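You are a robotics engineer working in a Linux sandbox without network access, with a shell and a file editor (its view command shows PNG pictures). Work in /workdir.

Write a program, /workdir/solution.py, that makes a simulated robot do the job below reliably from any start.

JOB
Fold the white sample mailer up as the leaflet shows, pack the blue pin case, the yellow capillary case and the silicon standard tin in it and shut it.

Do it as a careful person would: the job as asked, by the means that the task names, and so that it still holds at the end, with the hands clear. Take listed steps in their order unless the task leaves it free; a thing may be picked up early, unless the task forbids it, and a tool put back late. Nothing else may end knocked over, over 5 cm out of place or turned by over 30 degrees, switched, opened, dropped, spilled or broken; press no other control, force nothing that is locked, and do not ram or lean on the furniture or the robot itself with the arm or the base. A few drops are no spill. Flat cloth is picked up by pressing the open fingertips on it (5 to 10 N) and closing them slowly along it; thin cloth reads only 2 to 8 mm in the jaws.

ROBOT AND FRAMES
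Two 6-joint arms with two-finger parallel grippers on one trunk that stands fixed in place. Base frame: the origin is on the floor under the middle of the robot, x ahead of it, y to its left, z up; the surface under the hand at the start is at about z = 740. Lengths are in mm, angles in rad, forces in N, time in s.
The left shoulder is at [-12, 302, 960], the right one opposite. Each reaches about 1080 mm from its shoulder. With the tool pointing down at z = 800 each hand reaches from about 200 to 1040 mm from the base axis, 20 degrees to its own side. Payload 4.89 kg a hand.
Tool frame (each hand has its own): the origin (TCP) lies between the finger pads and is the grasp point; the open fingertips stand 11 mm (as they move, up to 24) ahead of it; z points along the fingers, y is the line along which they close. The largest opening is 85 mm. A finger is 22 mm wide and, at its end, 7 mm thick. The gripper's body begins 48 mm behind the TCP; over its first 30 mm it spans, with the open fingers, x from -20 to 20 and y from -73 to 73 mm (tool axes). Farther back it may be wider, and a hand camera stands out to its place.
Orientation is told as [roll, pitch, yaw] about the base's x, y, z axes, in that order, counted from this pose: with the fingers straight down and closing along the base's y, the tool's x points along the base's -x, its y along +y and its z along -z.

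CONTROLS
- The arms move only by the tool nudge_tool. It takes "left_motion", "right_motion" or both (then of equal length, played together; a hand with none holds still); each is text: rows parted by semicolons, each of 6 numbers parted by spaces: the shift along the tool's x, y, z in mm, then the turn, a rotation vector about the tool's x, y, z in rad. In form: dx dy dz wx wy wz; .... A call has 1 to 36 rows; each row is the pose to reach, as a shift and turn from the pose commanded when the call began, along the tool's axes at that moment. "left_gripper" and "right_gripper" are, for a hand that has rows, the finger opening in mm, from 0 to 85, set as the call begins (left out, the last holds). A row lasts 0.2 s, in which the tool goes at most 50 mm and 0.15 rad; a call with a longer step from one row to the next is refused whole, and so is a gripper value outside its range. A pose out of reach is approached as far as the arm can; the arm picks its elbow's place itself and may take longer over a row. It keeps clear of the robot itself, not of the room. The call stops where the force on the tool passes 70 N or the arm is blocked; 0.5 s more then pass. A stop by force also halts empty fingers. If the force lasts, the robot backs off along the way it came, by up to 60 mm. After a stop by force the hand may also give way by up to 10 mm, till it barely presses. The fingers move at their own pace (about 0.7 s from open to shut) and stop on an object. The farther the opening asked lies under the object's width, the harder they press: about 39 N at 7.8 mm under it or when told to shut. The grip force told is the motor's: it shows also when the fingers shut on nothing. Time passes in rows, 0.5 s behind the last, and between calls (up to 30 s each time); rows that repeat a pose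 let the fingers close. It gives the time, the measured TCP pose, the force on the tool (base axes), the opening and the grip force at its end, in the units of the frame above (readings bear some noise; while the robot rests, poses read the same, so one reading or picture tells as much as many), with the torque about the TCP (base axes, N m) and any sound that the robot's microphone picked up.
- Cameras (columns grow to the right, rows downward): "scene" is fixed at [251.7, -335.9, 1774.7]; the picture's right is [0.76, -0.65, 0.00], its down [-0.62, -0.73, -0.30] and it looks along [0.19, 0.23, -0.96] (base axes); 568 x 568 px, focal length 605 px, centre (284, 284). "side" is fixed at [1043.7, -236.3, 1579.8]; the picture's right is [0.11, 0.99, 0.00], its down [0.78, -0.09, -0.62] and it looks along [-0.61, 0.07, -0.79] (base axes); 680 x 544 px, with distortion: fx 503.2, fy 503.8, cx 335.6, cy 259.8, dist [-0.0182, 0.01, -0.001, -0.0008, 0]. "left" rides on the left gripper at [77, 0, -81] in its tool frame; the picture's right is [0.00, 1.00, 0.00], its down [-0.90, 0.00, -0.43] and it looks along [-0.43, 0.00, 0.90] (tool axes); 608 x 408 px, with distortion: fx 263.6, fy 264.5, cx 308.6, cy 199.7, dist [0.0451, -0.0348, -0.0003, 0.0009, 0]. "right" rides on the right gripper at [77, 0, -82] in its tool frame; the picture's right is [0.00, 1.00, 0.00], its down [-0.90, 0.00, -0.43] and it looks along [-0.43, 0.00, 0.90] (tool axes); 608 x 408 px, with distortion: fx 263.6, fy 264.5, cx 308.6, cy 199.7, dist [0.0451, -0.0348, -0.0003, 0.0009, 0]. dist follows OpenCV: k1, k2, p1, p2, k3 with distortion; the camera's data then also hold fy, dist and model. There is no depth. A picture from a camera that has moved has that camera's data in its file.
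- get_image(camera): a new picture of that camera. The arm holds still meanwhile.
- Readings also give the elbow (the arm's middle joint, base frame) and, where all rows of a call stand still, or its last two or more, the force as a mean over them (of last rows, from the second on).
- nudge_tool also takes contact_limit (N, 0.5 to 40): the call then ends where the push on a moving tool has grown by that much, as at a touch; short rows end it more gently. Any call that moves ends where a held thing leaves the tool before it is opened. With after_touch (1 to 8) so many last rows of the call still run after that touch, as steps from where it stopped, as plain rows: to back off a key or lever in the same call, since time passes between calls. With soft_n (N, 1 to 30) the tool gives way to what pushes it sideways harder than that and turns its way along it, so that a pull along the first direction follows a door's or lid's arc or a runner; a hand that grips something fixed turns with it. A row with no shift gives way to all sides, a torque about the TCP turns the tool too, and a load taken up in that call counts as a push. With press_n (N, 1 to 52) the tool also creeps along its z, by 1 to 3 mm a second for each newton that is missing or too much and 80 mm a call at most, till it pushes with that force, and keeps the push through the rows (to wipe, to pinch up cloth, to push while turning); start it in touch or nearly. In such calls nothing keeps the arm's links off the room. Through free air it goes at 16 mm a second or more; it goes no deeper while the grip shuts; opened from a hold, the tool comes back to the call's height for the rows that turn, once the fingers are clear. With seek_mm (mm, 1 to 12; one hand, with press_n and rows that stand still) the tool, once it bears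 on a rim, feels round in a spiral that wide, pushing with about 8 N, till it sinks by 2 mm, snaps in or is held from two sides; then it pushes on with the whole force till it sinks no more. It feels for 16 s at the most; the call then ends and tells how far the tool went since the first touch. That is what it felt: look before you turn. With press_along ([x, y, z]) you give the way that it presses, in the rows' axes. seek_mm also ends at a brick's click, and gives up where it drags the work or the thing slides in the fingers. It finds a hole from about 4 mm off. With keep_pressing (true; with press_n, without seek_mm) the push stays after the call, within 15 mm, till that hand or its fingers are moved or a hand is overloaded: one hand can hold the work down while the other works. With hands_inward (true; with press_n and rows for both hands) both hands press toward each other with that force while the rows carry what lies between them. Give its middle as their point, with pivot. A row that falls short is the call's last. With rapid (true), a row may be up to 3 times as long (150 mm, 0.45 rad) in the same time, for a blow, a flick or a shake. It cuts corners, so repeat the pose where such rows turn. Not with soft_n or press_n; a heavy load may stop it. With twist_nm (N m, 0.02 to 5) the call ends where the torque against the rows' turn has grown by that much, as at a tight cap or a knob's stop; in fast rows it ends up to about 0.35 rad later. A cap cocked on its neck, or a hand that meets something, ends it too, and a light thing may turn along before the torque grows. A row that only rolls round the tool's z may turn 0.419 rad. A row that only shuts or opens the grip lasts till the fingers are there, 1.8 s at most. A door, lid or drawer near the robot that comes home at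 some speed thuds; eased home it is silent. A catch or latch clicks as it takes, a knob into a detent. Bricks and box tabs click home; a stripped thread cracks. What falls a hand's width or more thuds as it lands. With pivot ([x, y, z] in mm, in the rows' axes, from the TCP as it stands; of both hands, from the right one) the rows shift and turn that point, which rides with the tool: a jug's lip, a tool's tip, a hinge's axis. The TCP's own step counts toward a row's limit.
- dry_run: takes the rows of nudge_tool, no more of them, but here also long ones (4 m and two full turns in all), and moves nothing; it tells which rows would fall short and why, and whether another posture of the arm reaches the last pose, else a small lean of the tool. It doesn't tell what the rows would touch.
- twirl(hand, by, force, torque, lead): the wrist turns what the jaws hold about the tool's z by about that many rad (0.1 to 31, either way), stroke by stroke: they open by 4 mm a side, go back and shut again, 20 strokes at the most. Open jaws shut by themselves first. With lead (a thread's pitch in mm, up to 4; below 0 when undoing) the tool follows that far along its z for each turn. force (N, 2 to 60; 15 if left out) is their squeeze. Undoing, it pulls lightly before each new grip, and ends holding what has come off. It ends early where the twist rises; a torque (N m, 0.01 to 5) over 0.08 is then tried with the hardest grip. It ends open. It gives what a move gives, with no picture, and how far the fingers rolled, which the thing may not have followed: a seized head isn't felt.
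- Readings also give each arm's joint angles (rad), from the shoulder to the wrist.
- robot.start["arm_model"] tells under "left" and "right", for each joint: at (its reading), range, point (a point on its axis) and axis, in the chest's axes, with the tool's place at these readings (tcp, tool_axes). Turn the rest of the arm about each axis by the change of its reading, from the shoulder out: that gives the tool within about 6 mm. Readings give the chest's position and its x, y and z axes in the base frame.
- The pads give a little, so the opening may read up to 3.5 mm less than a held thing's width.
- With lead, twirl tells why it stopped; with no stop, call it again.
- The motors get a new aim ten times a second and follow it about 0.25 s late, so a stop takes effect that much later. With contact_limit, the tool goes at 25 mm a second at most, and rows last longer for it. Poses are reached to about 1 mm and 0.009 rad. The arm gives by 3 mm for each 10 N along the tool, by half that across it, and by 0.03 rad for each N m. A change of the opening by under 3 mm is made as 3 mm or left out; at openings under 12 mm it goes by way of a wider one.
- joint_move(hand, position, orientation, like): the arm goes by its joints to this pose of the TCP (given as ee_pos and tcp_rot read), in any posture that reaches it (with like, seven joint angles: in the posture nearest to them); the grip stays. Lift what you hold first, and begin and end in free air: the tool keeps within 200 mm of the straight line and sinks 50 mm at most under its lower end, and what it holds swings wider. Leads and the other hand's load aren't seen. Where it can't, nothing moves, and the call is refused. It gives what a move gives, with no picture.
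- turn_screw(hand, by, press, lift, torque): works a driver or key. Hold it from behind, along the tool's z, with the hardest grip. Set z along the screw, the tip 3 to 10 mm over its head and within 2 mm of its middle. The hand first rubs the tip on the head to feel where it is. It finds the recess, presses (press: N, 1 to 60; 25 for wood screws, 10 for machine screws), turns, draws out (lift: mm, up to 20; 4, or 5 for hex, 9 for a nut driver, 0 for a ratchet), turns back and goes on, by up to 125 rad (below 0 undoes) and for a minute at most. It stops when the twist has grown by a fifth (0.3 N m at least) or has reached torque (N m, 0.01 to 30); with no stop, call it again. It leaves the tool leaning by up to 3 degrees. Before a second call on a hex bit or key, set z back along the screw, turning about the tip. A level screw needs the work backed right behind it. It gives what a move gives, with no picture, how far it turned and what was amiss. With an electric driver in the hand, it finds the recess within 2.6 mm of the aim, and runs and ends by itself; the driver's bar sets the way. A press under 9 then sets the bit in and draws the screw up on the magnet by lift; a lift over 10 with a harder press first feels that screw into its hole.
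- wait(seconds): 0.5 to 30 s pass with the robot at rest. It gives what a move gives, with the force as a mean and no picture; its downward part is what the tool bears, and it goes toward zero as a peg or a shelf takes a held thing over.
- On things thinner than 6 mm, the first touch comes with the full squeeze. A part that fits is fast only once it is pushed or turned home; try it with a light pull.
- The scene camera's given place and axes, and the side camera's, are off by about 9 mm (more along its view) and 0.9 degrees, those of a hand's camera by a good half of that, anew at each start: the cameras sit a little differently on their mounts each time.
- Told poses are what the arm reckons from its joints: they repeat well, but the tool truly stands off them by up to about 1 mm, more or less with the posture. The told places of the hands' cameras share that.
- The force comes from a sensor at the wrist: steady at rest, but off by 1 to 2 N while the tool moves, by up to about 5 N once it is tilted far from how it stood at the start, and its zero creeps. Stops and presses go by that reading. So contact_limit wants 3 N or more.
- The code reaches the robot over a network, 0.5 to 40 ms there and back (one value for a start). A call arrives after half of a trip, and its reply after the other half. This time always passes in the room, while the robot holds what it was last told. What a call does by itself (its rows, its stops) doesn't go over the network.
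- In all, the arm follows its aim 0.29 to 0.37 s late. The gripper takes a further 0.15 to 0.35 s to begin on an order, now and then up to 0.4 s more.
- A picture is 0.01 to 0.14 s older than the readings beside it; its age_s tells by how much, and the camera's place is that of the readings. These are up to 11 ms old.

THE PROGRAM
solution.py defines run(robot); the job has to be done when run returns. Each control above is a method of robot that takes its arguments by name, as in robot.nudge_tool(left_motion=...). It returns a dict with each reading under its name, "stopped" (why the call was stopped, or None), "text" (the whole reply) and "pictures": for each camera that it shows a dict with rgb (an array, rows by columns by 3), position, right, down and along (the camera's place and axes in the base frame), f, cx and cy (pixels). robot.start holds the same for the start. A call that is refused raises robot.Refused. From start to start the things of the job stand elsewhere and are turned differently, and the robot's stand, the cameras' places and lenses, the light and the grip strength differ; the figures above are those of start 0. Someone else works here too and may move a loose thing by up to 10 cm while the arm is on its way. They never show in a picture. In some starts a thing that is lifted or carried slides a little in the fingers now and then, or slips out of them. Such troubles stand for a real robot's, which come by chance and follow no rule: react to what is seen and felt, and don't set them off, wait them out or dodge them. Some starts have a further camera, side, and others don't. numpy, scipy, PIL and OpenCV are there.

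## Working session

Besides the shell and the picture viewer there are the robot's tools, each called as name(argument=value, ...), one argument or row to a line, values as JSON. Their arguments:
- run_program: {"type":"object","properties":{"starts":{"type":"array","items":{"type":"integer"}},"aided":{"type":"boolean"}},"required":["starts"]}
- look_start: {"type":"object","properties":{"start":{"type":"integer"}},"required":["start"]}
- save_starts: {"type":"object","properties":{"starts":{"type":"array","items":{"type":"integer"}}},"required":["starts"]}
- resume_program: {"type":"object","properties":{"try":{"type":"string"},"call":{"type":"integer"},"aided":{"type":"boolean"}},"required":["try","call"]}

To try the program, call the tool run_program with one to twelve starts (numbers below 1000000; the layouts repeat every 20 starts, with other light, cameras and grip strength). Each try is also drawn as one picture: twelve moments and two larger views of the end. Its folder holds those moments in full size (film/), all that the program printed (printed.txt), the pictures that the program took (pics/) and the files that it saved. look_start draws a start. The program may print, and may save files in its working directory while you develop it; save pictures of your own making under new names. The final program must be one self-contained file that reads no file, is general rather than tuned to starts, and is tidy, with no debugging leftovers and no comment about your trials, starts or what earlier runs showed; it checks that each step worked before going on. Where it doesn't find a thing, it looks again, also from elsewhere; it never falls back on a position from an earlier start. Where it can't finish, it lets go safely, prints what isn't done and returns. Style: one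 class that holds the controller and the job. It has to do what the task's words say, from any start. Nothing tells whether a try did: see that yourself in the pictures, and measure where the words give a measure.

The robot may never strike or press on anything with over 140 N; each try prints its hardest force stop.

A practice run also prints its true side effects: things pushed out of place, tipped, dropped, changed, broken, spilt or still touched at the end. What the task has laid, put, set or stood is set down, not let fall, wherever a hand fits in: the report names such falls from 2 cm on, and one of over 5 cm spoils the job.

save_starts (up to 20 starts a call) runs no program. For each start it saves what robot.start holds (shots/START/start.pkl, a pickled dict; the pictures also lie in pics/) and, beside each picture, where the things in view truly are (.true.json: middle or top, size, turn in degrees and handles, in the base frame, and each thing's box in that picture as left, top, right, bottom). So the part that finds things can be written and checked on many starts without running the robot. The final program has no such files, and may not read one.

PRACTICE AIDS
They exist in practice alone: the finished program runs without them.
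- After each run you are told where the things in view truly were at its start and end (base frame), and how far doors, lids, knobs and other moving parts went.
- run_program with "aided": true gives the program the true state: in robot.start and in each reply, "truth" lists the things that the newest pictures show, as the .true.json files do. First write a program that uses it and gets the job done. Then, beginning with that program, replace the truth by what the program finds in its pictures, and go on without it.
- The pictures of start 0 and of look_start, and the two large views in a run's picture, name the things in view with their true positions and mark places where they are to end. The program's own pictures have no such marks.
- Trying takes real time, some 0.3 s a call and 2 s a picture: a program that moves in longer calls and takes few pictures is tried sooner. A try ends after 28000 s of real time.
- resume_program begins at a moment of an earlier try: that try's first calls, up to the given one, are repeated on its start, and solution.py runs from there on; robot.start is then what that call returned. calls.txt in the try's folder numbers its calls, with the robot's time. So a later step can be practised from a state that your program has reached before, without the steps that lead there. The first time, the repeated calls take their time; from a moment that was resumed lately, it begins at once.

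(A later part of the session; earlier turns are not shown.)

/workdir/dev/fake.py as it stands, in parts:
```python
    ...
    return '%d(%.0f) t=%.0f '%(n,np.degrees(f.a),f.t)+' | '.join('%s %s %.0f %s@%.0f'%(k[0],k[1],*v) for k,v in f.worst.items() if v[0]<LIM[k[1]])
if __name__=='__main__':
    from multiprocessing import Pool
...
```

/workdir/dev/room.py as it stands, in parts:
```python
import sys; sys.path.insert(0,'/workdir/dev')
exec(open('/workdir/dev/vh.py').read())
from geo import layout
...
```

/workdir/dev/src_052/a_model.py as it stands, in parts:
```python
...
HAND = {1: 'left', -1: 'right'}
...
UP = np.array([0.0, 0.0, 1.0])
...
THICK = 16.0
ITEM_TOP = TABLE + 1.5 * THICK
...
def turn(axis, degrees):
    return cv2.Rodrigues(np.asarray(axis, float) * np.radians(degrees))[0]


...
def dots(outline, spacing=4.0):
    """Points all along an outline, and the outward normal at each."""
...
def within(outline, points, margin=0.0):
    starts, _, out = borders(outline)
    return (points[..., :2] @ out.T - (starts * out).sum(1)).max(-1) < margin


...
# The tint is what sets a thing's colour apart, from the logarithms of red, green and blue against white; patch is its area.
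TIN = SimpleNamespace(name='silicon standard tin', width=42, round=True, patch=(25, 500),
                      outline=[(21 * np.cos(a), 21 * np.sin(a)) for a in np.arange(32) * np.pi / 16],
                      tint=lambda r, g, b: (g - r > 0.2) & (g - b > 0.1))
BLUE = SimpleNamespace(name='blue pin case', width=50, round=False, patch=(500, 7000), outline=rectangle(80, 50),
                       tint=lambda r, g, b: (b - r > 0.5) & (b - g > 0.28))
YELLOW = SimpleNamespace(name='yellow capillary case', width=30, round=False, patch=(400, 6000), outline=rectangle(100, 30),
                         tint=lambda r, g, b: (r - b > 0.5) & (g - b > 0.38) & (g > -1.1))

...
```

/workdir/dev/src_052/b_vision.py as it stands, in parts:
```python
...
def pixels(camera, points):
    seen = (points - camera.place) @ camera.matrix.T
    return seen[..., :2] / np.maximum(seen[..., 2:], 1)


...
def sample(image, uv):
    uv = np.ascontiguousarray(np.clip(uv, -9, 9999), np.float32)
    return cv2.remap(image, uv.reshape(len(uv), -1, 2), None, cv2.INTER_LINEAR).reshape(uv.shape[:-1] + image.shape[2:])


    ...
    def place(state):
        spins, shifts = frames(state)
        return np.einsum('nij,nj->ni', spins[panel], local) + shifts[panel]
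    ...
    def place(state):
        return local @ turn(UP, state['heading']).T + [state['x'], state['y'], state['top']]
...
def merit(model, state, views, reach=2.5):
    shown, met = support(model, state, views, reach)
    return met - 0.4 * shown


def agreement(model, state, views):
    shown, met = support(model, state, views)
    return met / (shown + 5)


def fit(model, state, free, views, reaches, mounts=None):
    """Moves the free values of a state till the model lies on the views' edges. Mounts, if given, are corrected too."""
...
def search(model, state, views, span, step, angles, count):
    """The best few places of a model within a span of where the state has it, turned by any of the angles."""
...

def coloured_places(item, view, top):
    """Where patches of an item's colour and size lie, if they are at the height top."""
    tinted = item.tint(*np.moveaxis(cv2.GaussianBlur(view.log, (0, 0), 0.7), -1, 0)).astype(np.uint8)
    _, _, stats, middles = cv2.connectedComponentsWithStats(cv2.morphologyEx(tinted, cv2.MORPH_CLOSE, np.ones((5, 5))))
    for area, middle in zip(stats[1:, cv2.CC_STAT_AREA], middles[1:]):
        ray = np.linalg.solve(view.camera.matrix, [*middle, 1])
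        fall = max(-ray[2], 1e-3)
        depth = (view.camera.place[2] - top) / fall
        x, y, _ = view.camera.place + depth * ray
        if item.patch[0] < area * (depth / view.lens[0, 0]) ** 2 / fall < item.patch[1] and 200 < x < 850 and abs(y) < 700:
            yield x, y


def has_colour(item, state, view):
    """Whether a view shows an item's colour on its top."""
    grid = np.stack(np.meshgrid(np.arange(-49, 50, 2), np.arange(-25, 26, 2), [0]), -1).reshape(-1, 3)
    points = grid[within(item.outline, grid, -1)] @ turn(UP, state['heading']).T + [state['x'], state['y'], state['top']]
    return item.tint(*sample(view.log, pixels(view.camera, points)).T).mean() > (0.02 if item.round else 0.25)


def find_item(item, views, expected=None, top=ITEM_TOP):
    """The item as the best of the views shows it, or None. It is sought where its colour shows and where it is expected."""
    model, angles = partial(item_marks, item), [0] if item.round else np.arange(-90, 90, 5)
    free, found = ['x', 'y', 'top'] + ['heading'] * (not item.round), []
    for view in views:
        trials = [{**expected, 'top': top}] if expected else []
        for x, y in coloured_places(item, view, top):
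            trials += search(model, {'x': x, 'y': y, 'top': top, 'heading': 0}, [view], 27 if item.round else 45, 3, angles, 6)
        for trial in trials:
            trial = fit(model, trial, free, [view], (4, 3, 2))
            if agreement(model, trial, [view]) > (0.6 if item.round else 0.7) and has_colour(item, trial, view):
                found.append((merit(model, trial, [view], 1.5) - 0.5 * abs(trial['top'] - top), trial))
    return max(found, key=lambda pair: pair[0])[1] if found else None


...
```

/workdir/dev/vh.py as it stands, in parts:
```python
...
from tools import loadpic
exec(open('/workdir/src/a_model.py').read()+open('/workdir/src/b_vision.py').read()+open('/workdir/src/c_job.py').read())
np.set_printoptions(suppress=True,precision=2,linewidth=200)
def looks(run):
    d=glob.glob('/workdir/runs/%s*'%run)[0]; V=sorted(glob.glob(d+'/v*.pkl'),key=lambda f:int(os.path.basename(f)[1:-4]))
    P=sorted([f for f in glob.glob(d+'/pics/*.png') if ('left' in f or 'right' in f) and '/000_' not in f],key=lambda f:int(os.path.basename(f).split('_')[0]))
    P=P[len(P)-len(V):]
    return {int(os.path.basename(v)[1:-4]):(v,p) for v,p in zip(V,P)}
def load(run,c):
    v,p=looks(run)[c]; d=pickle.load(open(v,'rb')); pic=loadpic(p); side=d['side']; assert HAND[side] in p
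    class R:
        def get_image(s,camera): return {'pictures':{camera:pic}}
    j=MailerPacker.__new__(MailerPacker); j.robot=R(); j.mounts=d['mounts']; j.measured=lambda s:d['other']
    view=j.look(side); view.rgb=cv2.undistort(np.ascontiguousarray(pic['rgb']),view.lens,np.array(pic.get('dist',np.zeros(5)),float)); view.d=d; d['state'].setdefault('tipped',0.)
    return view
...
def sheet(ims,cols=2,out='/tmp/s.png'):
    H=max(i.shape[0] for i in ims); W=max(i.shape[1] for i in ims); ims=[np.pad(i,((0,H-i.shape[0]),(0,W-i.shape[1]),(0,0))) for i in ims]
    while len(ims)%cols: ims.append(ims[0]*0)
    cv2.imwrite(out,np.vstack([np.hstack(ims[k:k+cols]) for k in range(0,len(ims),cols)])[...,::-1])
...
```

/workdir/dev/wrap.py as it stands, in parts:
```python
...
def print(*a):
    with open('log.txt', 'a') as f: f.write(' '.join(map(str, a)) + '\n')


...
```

View /tmp/s.png

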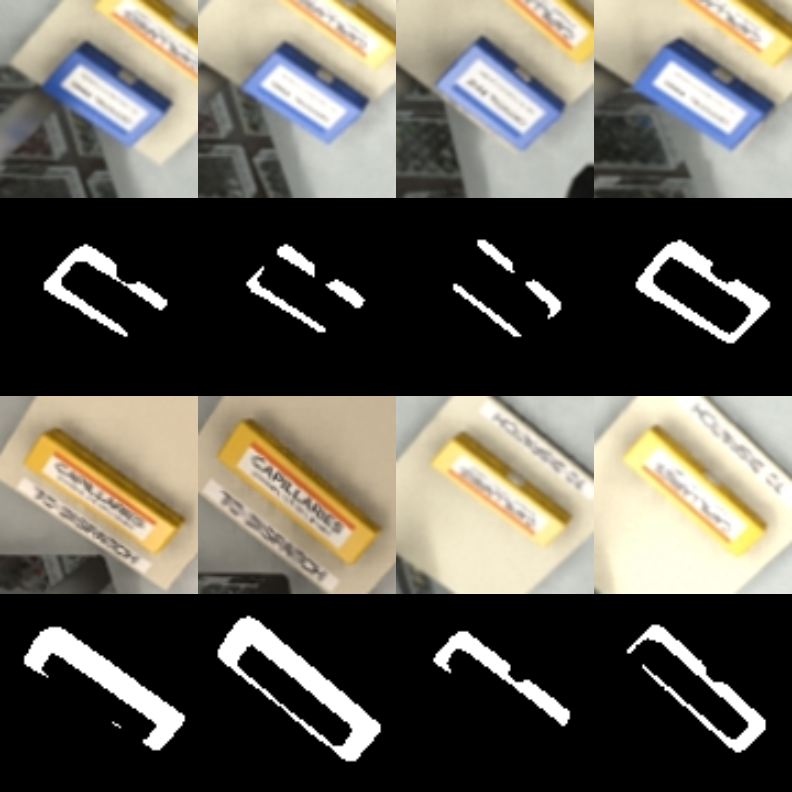

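```bash
cd /workdir; ls shots | tr '\n' ' '; ls shots/0 shots/0/pics; python3 - <<'E'
import json; t=json.load(open('/workdir/shots/0/pics/000_right.true.json')); print(str(t)[:900])
E
cat dev/tools.py | head -30; for d in runs/0[45]*; do echo -n "$(basename $d):$(ls $d/v*.pkl 2>/dev/null | wc -l) "; done
```

```text
0 1 10 11 12 13 14 15 16 17 18 19 2 3 4 5 6 7 8 9 shots/0:
pics
start.pkl

shots/0/pics:
000_left.json
000_left.png
000_left.true.json
000_right.json
000_right.png
000_right.true.json
000_scene.json
000_scene.png
000_scene.true.json
000_side.json
000_side.png
000_side.true.json
{'time_s': 0.0, 'things': [{'name': 'white sample mailer', 'centre': [463.0, -155.0, 741.0], 'size': [176.0, 103.0, 3.0], 'yaw': -122.0, 'tilt': 0, 'foot_top_z': [740.0, 743.0], 'box': [610, 5, 674, 150]}, {'name': 'blue pin case', 'centre': [404.0, -446.0, 756.0], 'size': [80.0, 50.0, 16.0], 'yaw': 47.0, 'tilt': 0, 'foot_top_z': [748.0, 764.0], 'box': [422, -68, 524, 52]}, {'name': 'white sample mailer inside', 'top': [466.0, -157.0, 743.0], 'size': [132.0, 76.0], 'yaw': -122.0}, {'name': 'yellow capillary case', 'centre': [462.0, -501.0, 756.0], 'size': [100.0, 30.0, 16.0], 'yaw': 47.0, 'tilt': 0, 'foot_top_z': [748.0, 764.0], 'box': [358, 11, 446, 114]}, {'name': 'silicon standard tin', 'centre': [561.0, 222.0, 756.0], 'size': [43.0, 42.0, 16.0], 'yaw': -110.0, 'tilt': 0, 'foot_top_z': [748.0, 764.0]}, {'name': 'lint-free cloth', 'centre': [667.0, -698.0, 851.0], 'corners': [[576.0, -
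import numpy as np, cv2, json, glob, os
def loadpic(path):
    d=json.load(open(path.replace('.png','.json'))); d={k:(np.array(v) if isinstance(v,list) else v) for k,v in d.items()}
    d['rgb']=cv2.imread(path)[:,:,::-1].copy(); return d
def project(pic,P):
    P=np.asarray(P,float); d=P-pic['position']
    z=d@pic['along']; x=(d@pic['right'])/z; y=(d@pic['down'])/z
    if 'dist' in pic:
        k1,k2,p1,p2,k3=pic['dist']; r2=np.minimum(x*x+y*y,2.5); k=1+k1*r2+k2*r2**2+k3*r2**3
        x,y=x*k+2*p1*x*y+p2*(r2+2*x*x), y*k+p1*(r2+2*y*y)+2*p2*x*y
    return np.stack([pic['f']*x+pic['cx'],pic.get('fy',pic['f'])*y+pic['cy']],-1)
def ortho(pic,c,ang,xr,yr,z,res):
    X=np.arange(xr[1],xr[0],-res); Y=np.arange(yr[1],yr[0],-res); XX,YY=np.meshgrid(X,Y,indexing='ij')
    ca,sa=np.cos(ang),np.sin(ang)
    P=np.stack([c[0]+ca*XX-sa*YY,c[1]+sa*XX+ca*YY,XX*0+z],-1); uv=project(pic,P).astype(np.float32)
    return cv2.remap(pic['rgb'],uv[...,0],uv[...,1],cv2.INTER_CUBIC)
040_start12:42 040_start13:28 040_start7:47 041_start0:5 041_start13:133 042_start13:2 043_start13:50 044_start0:166 044_start15:90 044_start16:58 044_start19:67 044_start2:149 044_start4:176 045_start13:36 045_start16:36 046_start13:56 046_start16:60 047_start16:4 048_start11:62 048_start15:66 048_start19:52 048_start2:59 049_start11:10 050_start11:10 051_start0:113 051_start15:73 051_start19:107 051_start2:118 052_start15:4 053_start15:4 054_start15:18 055_start15:11 
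```

```bash
cd /workdir; cat > dev/itemset.py <<'E'
exec(open('/workdir/dev/vh.py').read())
S=[];seen={}
for d in sorted(glob.glob('/workdir/runs/04[4-9]*')+glob.glob('/workdir/runs/04[01]*')+glob.glob('/workdir/runs/051*')):
    run=os.path.basename(d); n=int(run.split('start')[1])
    try: L=looks(run)
    except Exception: continue
    for c,(vf,pf) in L.items():
        dd=pickle.load(open(vf,'rb'))
        if 'things' not in dd or HAND[dd['side']] not in pf: continue
        import json; pos=np.array(json.load(open(pf.replace('.png','.json')))['position'])
        for k,item in enumerate((TIN,BLUE,YELLOW)):
            t=dd['things'].get(item.name)
            if not t or np.sign(t['centre'][1])!=dd['side'] and abs(t['centre'][2]-756)<2: continue
            key=(n,k,tuple(np.round(t['centre'],-1)))
            if any(np.linalg.norm(pos-p)<45 for p in seen.get(key,[])): continue
            v=load(run,c); P=np.array([*t['centre'][:2],t['centre'][2]+8]); rim=dots(item.outline)[0]@turn(UP,t['yaw']).T+P
            uv=pixels(v.camera,rim)
            if (sample(v.shown,uv)>0.9).mean()<0.97 or t['centre'][2]>775 or (uv<8).any() or (uv>[600,400]).any(): continue
            seen.setdefault(key,[]).append(pos); S.append((run,c,k,t['centre'],t['yaw'],float(np.linalg.norm(pos-P))))
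pickle.dump(S,open('/workdir/dev/itemset.pkl','wb'))
import collections; print(len(S),collections.Counter((s[2],int(s[0].split('start')[1])) for s in S))
E
time python3 dev/itemset.py
cat > dev/itemtest.py <<'E'
exec(open('/workdir/dev/vh.py').read())
S=pickle.load(open('/workdir/dev/itemset.pkl','rb')); ITEMS=(TIN,BLUE,YELLOW)
def one(s):
    run,c,k,C,yaw,dist=s; v=load(run,c); t0=time.time()
    f=find_item(ITEMS[k],[v],None,C[2]+8); dt=time.time()-t0
    if not f: return s,None,dt
    return s,(np.hypot(f['x']-C[0],f['y']-C[1]),0 if k==0 else abs((f['heading']-yaw+90)%180-90),agreement(partial(item_marks,ITEMS[k]),f,[v])),dt
if __name__=='__main__':
    from multiprocessing import Pool
    ks=eval(sys.argv[1]) if len(sys.argv)>1 else (0,1,2)
    with Pool(2) as p: R=p.map(one,[s for s in S if s[2] in ks and abs(s[3][2]-756)<2])
    for k in ks:
        r=[x for x in R if x[0][2]==k]; ok=[x for x in r if x[1] and x[1][0]<12 and x[1][1]<4]
        print(ITEMS[k].name,len(ok),'of',len(r),'err',np.percentile([x[1][0] for x in ok],[50,95]),'agree',np.percentile([x[1][2] for x in ok],[5,50]),'t %.2f'%np.mean([x[2] for x in r]))
        print('   missed',' '.join('%s:%d(%.0f)'%(x[0][0].replace('_start','s'),x[0][1],x[0][5]) for x in r if not x[1]))
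        print('   wrong',' '.join('%s:%d%s'%(x[0][0].replace('_start','s'),x[0][1],np.round(x[1],1)) for x in r if x[1] and x not in ok))
E
time OMP_NUM_THREADS=1 python3 dev/itemtest.py
```

```text
366 Counter({(0, 2): 29, (1, 0): 28, (0, 0): 25, (2, 0): 24, (0, 13): 22, (0, 19): 21, (2, 19): 21, (2, 2): 15, (0, 4): 15, (1, 19): 14, (2, 4): 14, (2, 13): 13, (1, 2): 13, (1, 4): 12, (1, 13): 11, (2, 15): 9, (0, 16): 9, (0, 15): 8, (1, 16): 8, (0, 12): 7, (0, 11): 7, (2, 12): 6, (0, 7): 6, (1, 7): 5, (1, 15): 5, (2, 16): 5, (2, 7): 4, (2, 11): 4, (1, 12): 3, (1, 11): 3})
silicon standard tin 81 of 96 err [4.27 8.8 ] agree [0.7 0.8] t 0.16
   missed 040s12:55(427) 040s12:132(466) 040s7:9(488) 040s7:51(443) 041s0:9(604) 044s0:177(423) 044s16:2(416) 044s16:43(425) 044s2:10(488) 044s2:79(405) 044s4:2(400) 044s4:10(509) 044s4:39(418) 046s16:107(364)
   wrong 040s7:11[12.9  0.   0.7]
blue pin case 53 of 64 err [2.53 9.67] agree [0.9  0.93] t 0.37
   missed 040s13:37(453) 040s7:18(565) 041s13:103(368) 041s13:320(423) 044s16:118(296) 044s16:142(334) 046s13:116(305) 051s2:304(534)
   wrong 044s15:21[12.5  0.2  0.9] 044s15:270[12.6  0.2  0.9] 044s2:3[12.6  0.4  0.9]
yellow capillary case 72 of 89 err [2.84 7.76] agree [0.82 0.89] t 0.29
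   missed 040s12:110(396) 040s13:16(442) 040s13:20(434) 040s13:37(476) 041s13:207(439) 041s13:320(437) 044s0:19(525) 044s15:21(412) 044s15:227(357) 044s16:118(344) 044s19:19(507) 044s2:3(470) 044s2:19(596) 044s2:39(438) 044s2:135(442) 051s0:336(433)
   wrong 044s16:19[10.5  8.1  0.7]
real	0m54.398s
user	0m51.361s
sys	0m3.196s

real	0m38.163s
user	1m12.973s
sys	0m2.128s
```

```bash
cd /workdir; cat > dev/itemshow.py <<'E'
exec(open('/workdir/dev/vh.py').read())
S=pickle.load(open('/workdir/dev/itemset.pkl','rb')); ITEMS=(TIN,BLUE,YELLOW); k=int(sys.argv[1]); item=ITEMS[k]; ims=[]
for a in sys.argv[2].split():
    r,c=a.split('(')[0].split('[')[0].split(':'); r=r.replace('s','_start'); s=[x for x in S if x[0]==r and x[1]==int(c) and x[2]==k][0]
    v=load(r,int(c)); C=s[3]; uv=pixels(v.camera,np.array([*C[:2],C[2]+8])).astype(int); h=28 if k==0 else 48
    L=cv2.GaussianBlur(v.log,(0,0),0.7); tint=item.tint(*np.moveaxis(L,-1,0)); cut=lambda im:cv2.resize(cv2.getRectSubPix(im,(2*h,2*h),tuple(map(float,uv))),(120,120),interpolation=cv2.INTER_CUBIC)
    m=partial(item_marks,item); f=fit(m,dict(x=C[0],y=C[1],top=C[2]+8,heading=s[4]),['x','y','top']+['heading']*(k>0),[v],(4,3,2))
    pl=[p for p in coloured_places(item,v,C[2]+8) if np.hypot(p[0]-C[0],p[1]-C[1])<60]
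    print(a[:11],'patch',len(pl),'a%.2f'%agreement(m,f,[v]),'col',int(has_colour(item,f,v)),end=' | ')
    im=v.rgb.copy(); ims.append(np.vstack([cut(im),cut(np.dstack([tint*255]*3).astype(np.uint8))]))
sheet(ims,8)
E
python3 dev/itemshow.py 0 "040s12:55(427) 040s12:132(466) 040s7:9(488) 040s7:51(443) 041s0:9(604) 044s0:177(423) 044s16:2(416) 044s16:43(425) 044s2:10(488) 044s2:79(405) 044s4:2(400) 044s4:10(509) 044s4:39(418) 046s16:107(364)"; cp /tmp/s.png /tmp/s0.png; echo
python3 dev/itemshow.py 1 "040s13:37(453) 040s7:18(565) 041s13:103(368) 041s13:320(423) 044s16:118(296) 044s16:142(334) 046s13:116(305) 051s2:304(534)"; cp /tmp/s.png /tmp/s1.png; echo
python3 dev/itemshow.py 2 "040s12:110(396) 040s13:16(442) 040s13:20(434) 040s13:37(476) 041s13:207(439) 041s13:320(437) 044s0:19(525) 044s15:21(412) 044s15:227(357) 044s16:118(344) 044s19:19(507) 044s2:3(470) 044s2:19(596) 044s2:39(438) 044s2:135(442) 051s0:336(433)"; python3 -c "
import cv2,numpy as np
cv2.imwrite('/tmp/s.png',np.vstack([cv2.imread('/tmp/%s.png'%n) for n in ('s0','s1','s')]))"
```

```text
040s12:55(4 patch 1 a0.67 col 1 | 040s12:132( patch 1 a0.33 col 1 | 040s7:9(488 patch 0 a0.34 col 1 | 040s7:51(44 patch 0 a0.49 col 1 | 041s0:9(604 patch 0 a0.74 col 1 | 044s0:177(4 patch 1 a0.47 col 1 | 044s16:2(41 patch 0 a0.82 col 0 | 044s16:43(4 patch 0 a0.76 col 0 | 044s2:10(48 patch 0 a0.75 col 1 | 044s2:79(40 patch 0 a0.66 col 1 | 044s4:2(400 patch 0 a0.82 col 1 | 044s4:10(50 patch 0 a0.70 col 0 | 044s4:39(41 patch 0 a0.81 col 1 | 046s16:107( patch 0 a0.69 col 0 | 
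040s13:37(4 patch 1 a0.91 col 0 | 040s7:18(56 patch 1 a0.94 col 1 | 041s13:103( patch 1 a0.93 col 0 | 041s13:320( patch 1 a0.87 col 0 | 044s16:118( patch 1 a0.93 col 0 | 044s16:142( patch 1 a0.90 col 1 | 046s13:116( patch 1 a0.92 col 0 | 051s2:304(5 patch 1 a0.87 col 0 | 
040s12:110( patch 1 a0.92 col 1 | 040s13:16(4 patch 1 a0.79 col 1 | 040s13:20(4 patch 1 a0.88 col 0 | 040s13:37(4 patch 1 a0.85 col 0 | 041s13:207( patch 1 a0.66 col 1 | 041s13:320( patch 1 a0.81 col 0 | 044s0:19(52 patch 1 a0.87 col 1 | 044s15:21(4 patch 1 a0.91 col 1 | 044s15:227( patch 1 a0.91 col 1 | 044s16:118( patch 1 a0.91 col 1 | 044s19:19(5 patch 1 a0.90 col 1 | 044s2:3(470 patch 1 a0.65 col 1 | 044s2:19(59 patch 1 a0.89 col 1 | 044s2:39(43 patch 1 a0.77 col 0 | 044s2:135(4 patch 1 a0.89 col 1 | 051s0:336(4 patch 1 a0.90 col 1 | 
```

View /tmp/s.png

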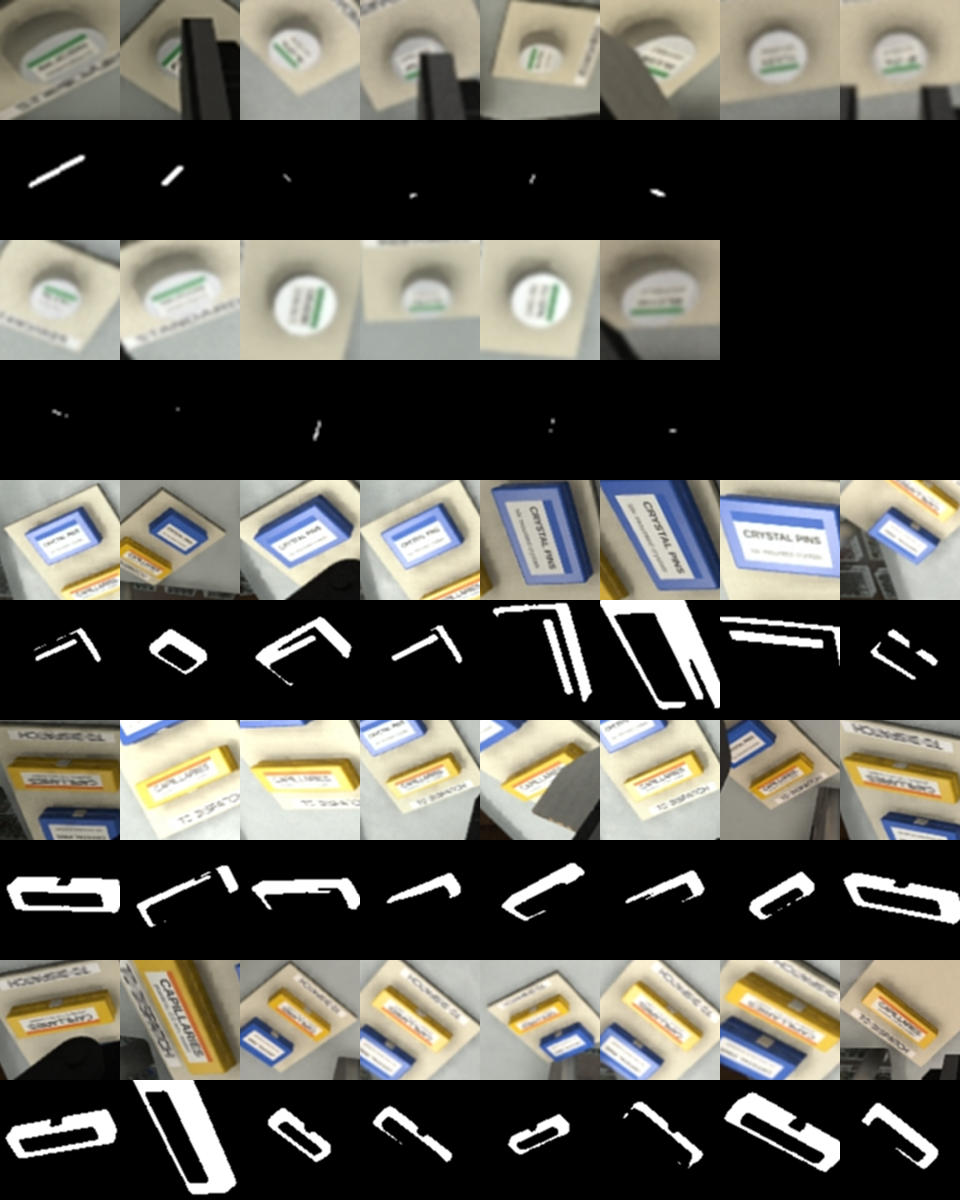

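```bash
cd /workdir; python3 - <<'E'
p='src/a_model.py'; s=open(p).read()
s=s.replace("(g - r > 0.2) & (g - b > 0.1)","(g - r > 0.11) & (g - b > 0.05)")
s=s.replace("(b - r > 0.5) & (b - g > 0.28)","(b - r > 0.28) & (b - g > 0.17)")
s=s.replace("(r - b > 0.5) & (g - b > 0.38) & (g > -1.1)","(r - b > 0.42) & (g - b > 0.32) & (g > -1.1)")
s=s.replace("patch=(25, 500)","patch=(25, 600)").replace("patch=(500, 7000)","patch=(500, 8000)")
open(p,'w').write(s)
p='src/b_vision.py'; s=open(p).read()
old=s[s.index("def coloured_places(item, view, top):"):s.index("def has_colour(")]
new='''def coloured_places(item, view, top):
    """The middles and long axes of patches that have an item's colour and size, if they are at the height top."""
    tinted = item.tint(*np.moveaxis(cv2.GaussianBlur(view.log, (0, 0), 0.7), -1, 0)).astype(np.uint8)
    count, labels = cv2.connectedComponents(cv2.morphologyEx(tinted, cv2.MORPH_CLOSE, np.ones((5, 5))))
    for label in range(1, count):
        rows, columns = np.nonzero(labels == label)
        rays = np.column_stack([columns, rows, np.ones(len(rows))]) @ np.linalg.inv(view.camera.matrix).T
        falls = np.maximum(-rays[:, 2], 1e-3)
        depths = (view.camera.place[2] - top + THICK / 4) / falls
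        (x, y), (length, width), angle = cv2.minAreaRect((view.camera.place + depths[:, None] * rays)[:, :2].astype(np.float32))
        if item.patch[0] < ((depths / view.lens[0, 0]) ** 2 / falls).sum() < item.patch[1] and 200 < x < 850 and abs(y) < 700:
            yield {'x': x, 'y': y, 'top': top, 'heading': angle + 90 * (width > length)}


'''
s=s.replace(old,new)
old=s[s.index("    model, angles = partial(item_marks, item)"):s.index("        for trial in trials:\n            trial = fit(model")]
new='''    model, free, found = partial(item_marks, item), ['x', 'y', 'top'] + ['heading'] * (not item.round), []
    for view in views:
        trials = [{**expected, 'top': top}] if expected else []
        for patch in coloured_places(item, view, top):
            trials += [patch] + search(model, patch, [view], 27, 3, [0] if item.round else np.arange(-15, 16, 3), 5)
'''
s=s.replace(old,new)
open(p,'w').write(s)
E
sed -i "s/np.hypot(p\[0\]-C\[0\],p\[1\]-C\[1\])/np.hypot(p['x']-C[0],p['y']-C[1])/" dev/itemshow.py
time OMP_NUM_THREADS=1 python3 dev/itemtest.py
```

```text
silicon standard tin 90 of 96 err [4.19 8.58] agree [0.69 0.8 ] t 0.18
   missed 040s12:132(466) 040s7:51(443) 044s0:177(423) 048s11:10(541)
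   wrong 040s7:9[13.3  0.   0.8] 040s7:11[12.   0.   0.7]
blue pin case 61 of 64 err [2.25 8.97] agree [0.88 0.93] t 0.23
   missed 
   wrong 044s15:21[12.5  0.2  0.9] 044s15:270[12.6  0.2  0.9] 044s2:3[12.9  0.5  0.9]
yellow capillary case 88 of 89 err [3.14 9.39] agree [0.8  0.89] t 0.21
   missed 041s13:207(439)
   wrong 
real	0m31.423s
user	0m59.164s
sys	0m2.103s
```

```bash
cd /workdir; cat > dev/itemfalse.py <<'E'
exec(open('/workdir/dev/vh.py').read())
import json
ITEMS=(TIN,BLUE,YELLOW); V=[]; seen={}
for d in sorted(glob.glob('/workdir/runs/04[04-8]*')+glob.glob('/workdir/runs/041*13')+glob.glob('/workdir/runs/051*')):
    run=os.path.basename(d); n=int(run.split('start')[1])
    for c,(vf,pf) in looks(run).items():
        dd=pickle.load(open(vf,'rb'))
        if 'things' not in dd or HAND[dd['side']] not in pf: continue
        pos=np.array(json.load(open(pf.replace('.png','.json')))['position']); key=(n,dd['side'],c//150)
        if any(np.linalg.norm(pos-p)<70 for p in seen.get(key,[])): continue
        seen.setdefault(key,[]).append(pos); V.append((run,c))
def one(a):
    v=load(*a); out=[]; t0=time.time()
    for item in ITEMS:
        f=find_item(item,[v]); t=v.d['things'].get(item.name)
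        if f and (not t or np.hypot(f['x']-t['centre'][0],f['y']-t['centre'][1])>20):
            out.append('%s:%d %s %s a%.2f m%.0f true %s'%(a[0].replace('_start','s'),a[1],item.name[:4],np.round([f['x'],f['y'],f['top']]),agreement(partial(item_marks,item),f,[v]),merit(partial(item_marks,item),f,[v],1.5),t and t['centre']))
    return out,time.time()-t0
if __name__=='__main__':
    from multiprocessing import Pool
    with Pool(2) as p: R=p.map(one,V)
    print(len(V),'time',np.percentile([r[1] for r in R],[50,95,100])); print('\n'.join(o for r in R for o in r[0]))
E
time OMP_NUM_THREADS=1 python3 dev/itemfalse.py | cut -c1-110 | head -40
```

```text
389 time [0.43 0.98 1.32]
040s12:14 blue [782. 455. 763.] a0.82 m20 true [616.0, -293.0, 756.0]
040s12:28 sili [564. 310. 765.] a0.62 m8 true [590.0, 328.0, 756.0]
040s13:2 blue [713. 375. 766.] a0.81 m15 true [484.0, -327.0, 756.0]
040s13:2 yell [ 540. -270.  762.] a0.74 m17 true [557.0, -295.0, 756.0]
040s13:7 yell [ 546. -268.  768.] a0.72 m24 true [557.0, -295.0, 756.0]
040s7:3 sili [ 476. -613.  765.] a0.60 m9 true [500.0, 213.0, 756.0]
040s7:9 blue [707. 266. 765.] a0.74 m15 true [550.0, -373.0, 756.0]
040s7:102 blue [478. 368. 763.] a0.75 m19 true [550.0, -373.0, 756.0]
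041s13:94 blue [ 469. -293.  762.] a0.78 m22 true [484.0, -327.0, 756.0]
041s13:161 blue [701. 371. 768.] a0.76 m11 true [484.0, -327.0, 756.0]
041s13:301 blue [707. 397. 767.] a0.83 m15 true [484.0, -327.0, 756.0]
044s0:417 blue [658. 373. 766.] a0.82 m22 true [412.0, -26.0, 751.0]
044s0:425 blue [834. 320. 764.] a0.81 m16 true [412.0, -26.0, 751.0]
044s0:462 blue [745. 181. 766.] a0.78 m14 true [412.0, -26.0, 751.0]
044s0:463 sili [ 549. -655.  762.] a0.63 m10 true [429.0, 28.0, 751.0]
044s15:2 blue [ 609. -291.  752.] a0.83 m35 true [597.0, -270.0, 756.0]
044s15:6 yell [ 513. -251.  772.] a0.77 m36 true [518.0, -283.0, 756.0]
044s15:8 yell [ 514. -259.  766.] a0.83 m32 true [518.0, -283.0, 756.0]
044s15:15 blue [698. 426. 763.] a0.76 m23 true [597.0, -270.0, 756.0]
044s15:151 blue [710. 412. 765.] a0.81 m21 true [597.0, -270.0, 756.0]
044s15:167 sili [ 482. -497.  764.] a0.61 m10 true [418.0, 382.0, 756.0]
044s15:303 blue [709. 414. 764.] a0.82 m22 true [597.0, -270.0, 756.0]
044s16:2 blue [697. 396. 767.] a0.83 m18 true [416.0, -244.0, 756.0]
044s16:8 blue [668. 422. 764.] a0.75 m18 true [416.0, -244.0, 756.0]
044s16:44 sili [ 475. -487.  766.] a0.62 m8 true [504.0, 306.0, 756.0]
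044s19:8 blue [675. 475. 764.] a0.71 m12 true [350.0, -300.0, 756.0]
044s19:15 blue [698. 474. 768.] a0.78 m24 true [350.0, -300.0, 756.0]
044s19:160 blue [753. 507. 764.] a0.76 m18 true [364.0, -310.0, 756.0]
044s2:12 blue [ 574. -464.  765.] a0.77 m22 true [587.0, -496.0, 756.0]
044s2:102 blue [577. 368. 767.] a0.75 m19 true [587.0, -496.0, 756.0]
044s2:195 yell [ 493. -417.  767.] a0.81 m35 true [532.0, -437.0, 756.0]
044s4:2 blue [724. 387. 763.] a0.71 m10 true [342.0, -365.0, 756.0]
044s4:3 sili [ 541. -455.  761.] a0.65 m7 true [465.0, 296.0, 756.0]
044s4:8 blue [753. 292. 766.] a0.80 m12 true [342.0, -365.0, 756.0]
044s4:304 blue [714. 378. 766.] a0.72 m11 true [341.0, -368.0, 756.0]
044s4:305 sili [ 539. -457.  765.] a0.62 m6 true [464.0, 299.0, 756.0]
044s4:425 blue [771. 396. 764.] a0.79 m17 true [341.0, -368.0, 756.0]
044s4:460 blue [714. 379. 765.] a0.74 m12 true [341.0, -368.0, 756.0]
044s4:461 sili [ 547. -458.  765.] a0.61 m5 true [464.0, 299.0, 756.0]
real	1m40.752s
user	3m12.886s
sys	0m3.185s
```

```bash
cd /workdir; cat > /tmp/f.py <<'E'
exec(open('/workdir/dev/itemfalse.py').read().split("def one(a)")[0])
def feats(item,state,view):
    spin, middle = turn(UP, state['heading']), np.array([state['x'], state['y'], state['top']])
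    col=lambda P: sample(view.log, pixels(view.camera, P@spin.T+middle)).T
    rim,out=dots(item.outline,2.0); near=(((view.camera.place - middle) @ spin - rim) * out).sum(1, keepdims=True) > 0
    grid = np.stack(np.meshgrid(np.arange(-49, 50, 2), np.arange(-25, 26, 2), [0]), -1).reshape(-1, 3); top=col(grid[within(item.outline, grid, -1)])
    return item.tint(*top).mean(), item.tint(*col(rim-2.5*out)).mean(), item.tint(*col(rim+6*out-near*THICK*UP)).mean(), np.percentile(top.mean(0),75), np.median(col(rim+12*out-near*THICK*UP).mean(0))
def one(a):
    v=load(*a); out=[]
    for k,item in enumerate(ITEMS):
        t=v.d['things'].get(item.name)
        f=find_item(item,[v],None,t['centre'][2]+8 if t and t['centre'][2]<770 else ITEM_TOP)
        if f: out.append((k,int(bool(t and np.hypot(f['x']-t['centre'][0],f['y']-t['centre'][1])<20)),bool(t and abs(t['centre'][2]-756)>2),agreement(partial(item_marks,item),f,[v]),*feats(item,f,v),a))
    return out
if __name__=='__main__':
    from multiprocessing import Pool
    with Pool(2) as p: R=[o for r in p.map(one,V) for o in r]
    pickle.dump(R,open('/tmp/R.pkl','wb'))
    print('agree top rim around bright bright_around')
    for k in range(3):
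        for name,sel in (('board',lambda r:r[1] and not r[2]),('box',lambda r:r[1] and r[2]),('false',lambda r:not r[1])):
            A=np.array([r[3:9] for r in R if r[0]==k and sel(r)])
            if len(A): print(ITEMS[k].name[:4],name,len(A),' '.join(str(np.round(np.percentile(A[:,j],[0,5,50,95,100]),2)).replace('  ',' ') for j in range(6)))
E
OMP_NUM_THREADS=1 python3 /tmp/f.py | sed 's/0\././g'
```

```text
agree top rim around bright bright_around
sili board 151 [.61 .63 .76 .83 .84] [.03 .07 .13 .15 .18] [.  .  .  .05 .22] [. . . . .] [-.01 .07 .23 .4  .54] [-.58 -.05 .08 .17 .4 ]
sili box 26 [.63 .64 .84 .85 .86] [.04 .08 .09 .14 .14] [.  .  .  .  .02] [. . . . .] [-.1 -.1  .  .14 .16] [-1.1 -.86 -.61 -.01 .02]
sili false 8 [.6 .6 .62 .64 .65] [.02 .02 .04 .1 .11] [.  .  .  .13 .16] [.  .  .  .03 .05] [-1.13 -1.06 -.8 -.37 -.17] [-.99 -.99 -.79 -.25 -.13]
blue board 132 [.71 .8 .92 .94 .94] [.26 .38 .53 .57 .59] [.15 .59 .98 1.  1. ] [.  .  .  .  .28] [-.26 .04 .2  .33 .37] [-1.27 -.16 -.  .12 .18]
blue box 2 [.86 .86 .88 .89 .89] [.53 .53 .54 .55 .55] [.99 .99 1.  1.  1. ] [. . . . .] [.07 .08 .15 .21 .22] [-.32 -.31 -.29 -.27 -.26]
blue false 39 [.71 .71 .78 .83 .84] [.27 .28 .45 .98 1. ] [.05 .11 .41 .87 .95] [.  .  .08 .24 .36] [-1.52 -1.08 -.58 .  .13] [-1.71 -1.68 -.96 .  . ]
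yell board 144 [.71 .8 .89 .92 .93] [.26 .29 .5 .56 .56] [.31 .55 .98 1.  1. ] [. . . . .] [-.05 -.  .12 .23 .29] [-.18 -.12 .02 .13 .15]
yell box 16 [.81 .83 .88 .91 .91] [.38 .39 .54 .56 .57] [.7 .74 .98 1.  1. ] [. . . . .] [.09 .09 .14 .47 .47] [-.74 -.72 -.55 -.27 -.24]
yell false 10 [.71 .71 .79 .88 .89] [.33 .33 .45 .58 .6 ] [.28 .3 .64 .86 .87] [.  .  .  .2 .32] [.  .  .04 .16 .16] [-.78 -.74 -.06 .11 .13]
```

```bash
cd /workdir; python3 - <<'E'
p='src/b_vision.py'; s=open(p).read()
old=s[s.index("def has_colour("):s.index("def find_item(")]
new='''def has_colour(item, state, view):
    """Whether a view shows an item's bright label, and its tint: as a stripe on the tin, all round the top of a case."""
    grid = np.stack(np.meshgrid(np.arange(-49, 50), np.arange(-25, 26), [0]), -1).reshape(-1, 3)
    top = grid[within(item.outline, grid, -1)]
    colours = sample(view.log, pixels(view.camera, top @ turn(UP, state['heading']).T + [state['x'], state['y'], state['top']]))
    tinted = item.tint(*colours.T)
    coloured = tinted.mean() > 0.025 if item.round else tinted[~within(item.outline, top, -4)].mean() > 0.62
    return coloured and np.percentile(colours.mean(1), 75) > -0.3


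'''
s=s.replace(old,new)
open(p,'w').write(s)
E
OMP_NUM_THREADS=1 python3 dev/itemtest.py | cut -c1-200; OMP_NUM_THREADS=1 python3 dev/itemfalse.py | cut -c1-110 | head -30
```

```text
silicon standard tin 90 of 96 err [4.19 8.58] agree [0.69 0.8 ] t 0.19
   missed 040s12:132(466) 040s7:51(443) 044s0:177(423) 048s11:10(541)
   wrong 040s7:9[13.3  0.   0.8] 040s7:11[12.   0.   0.7]
blue pin case 61 of 64 err [2.25 8.97] agree [0.88 0.93] t 0.25
   missed 
   wrong 044s15:21[12.5  0.2  0.9] 044s15:270[12.6  0.2  0.9] 044s2:3[12.9  0.5  0.9]
yellow capillary case 83 of 89 err [3.21 9.48] agree [0.83 0.89] t 0.22
   missed 040s13:16(442) 040s13:20(434) 040s13:37(476) 041s13:207(439) 041s13:320(437) 044s2:39(438)
   wrong 
389 time [0.4  0.92 1.33]
040s12:28 sili [564. 310. 765.] a0.62 m8 true [590.0, 328.0, 756.0]
044s15:2 blue [ 609. -291.  752.] a0.83 m35 true [597.0, -270.0, 756.0]
044s15:6 yell [ 513. -251.  772.] a0.77 m36 true [518.0, -283.0, 756.0]
044s15:8 yell [ 514. -259.  766.] a0.83 m32 true [518.0, -283.0, 756.0]
044s4:678 yell [437. -20. 757.] a0.83 m39 true [437.0, 10.0, 767.0]
048s11:135 yell [ 420. -312.  764.] a0.73 m27 true [415.0, -335.0, 756.0]
048s11:158 yell [ 420. -311.  764.] a0.71 m25 true [415.0, -335.0, 756.0]
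051s19:370 yell [454.  40. 755.] a0.88 m41 true [456.0, 72.0, 767.0]
```

```bash
cd /workdir; sed -i 's/(r - b > 0.42) \& (g - b > 0.32)/(r - b > 0.34) \& (g - b > 0.27)/' src/a_model.py; sed -i 's/.mean() > 0.62/.mean() > 0.55/' src/b_vision.py
OMP_NUM_THREADS=1 python3 dev/itemtest.py "(1,2)" | cut -c1-200; OMP_NUM_THREADS=1 python3 dev/itemfalse.py | cut -c1-110 | head -30; python3 dev/build.py dev
```

```text
blue pin case 61 of 64 err [2.25 8.97] agree [0.88 0.93] t 0.24
   missed 
   wrong 044s15:21[12.5  0.2  0.9] 044s15:270[12.6  0.2  0.9] 044s2:3[12.9  0.5  0.9]
yellow capillary case 87 of 89 err [3.12 9.  ] agree [0.8  0.89] t 0.21
   missed 041s13:207(439)
   wrong 044s2:3[13.1  0.3  0.8]
389 time [0.41 0.94 1.3 ]
040s12:28 sili [564. 310. 765.] a0.62 m8 true [590.0, 328.0, 756.0]
044s15:2 blue [ 609. -291.  752.] a0.83 m35 true [597.0, -270.0, 756.0]
044s15:6 yell [ 513. -251.  772.] a0.77 m36 true [518.0, -283.0, 756.0]
044s15:8 yell [ 514. -259.  766.] a0.83 m32 true [518.0, -283.0, 756.0]
044s4:678 yell [437. -20. 757.] a0.82 m39 true [437.0, 10.0, 767.0]
048s11:135 yell [ 420. -312.  764.] a0.73 m27 true [415.0, -335.0, 756.0]
048s11:158 yell [ 420. -312.  764.] a0.71 m25 true [415.0, -335.0, 756.0]
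051s0:378 yell [416. -49. 751.] a0.90 m47 true [415.0, -12.0, 767.0]
051s19:370 yell [454.  40. 755.] a0.88 m42 true [456.0, 72.0, 767.0]
built 1367
```

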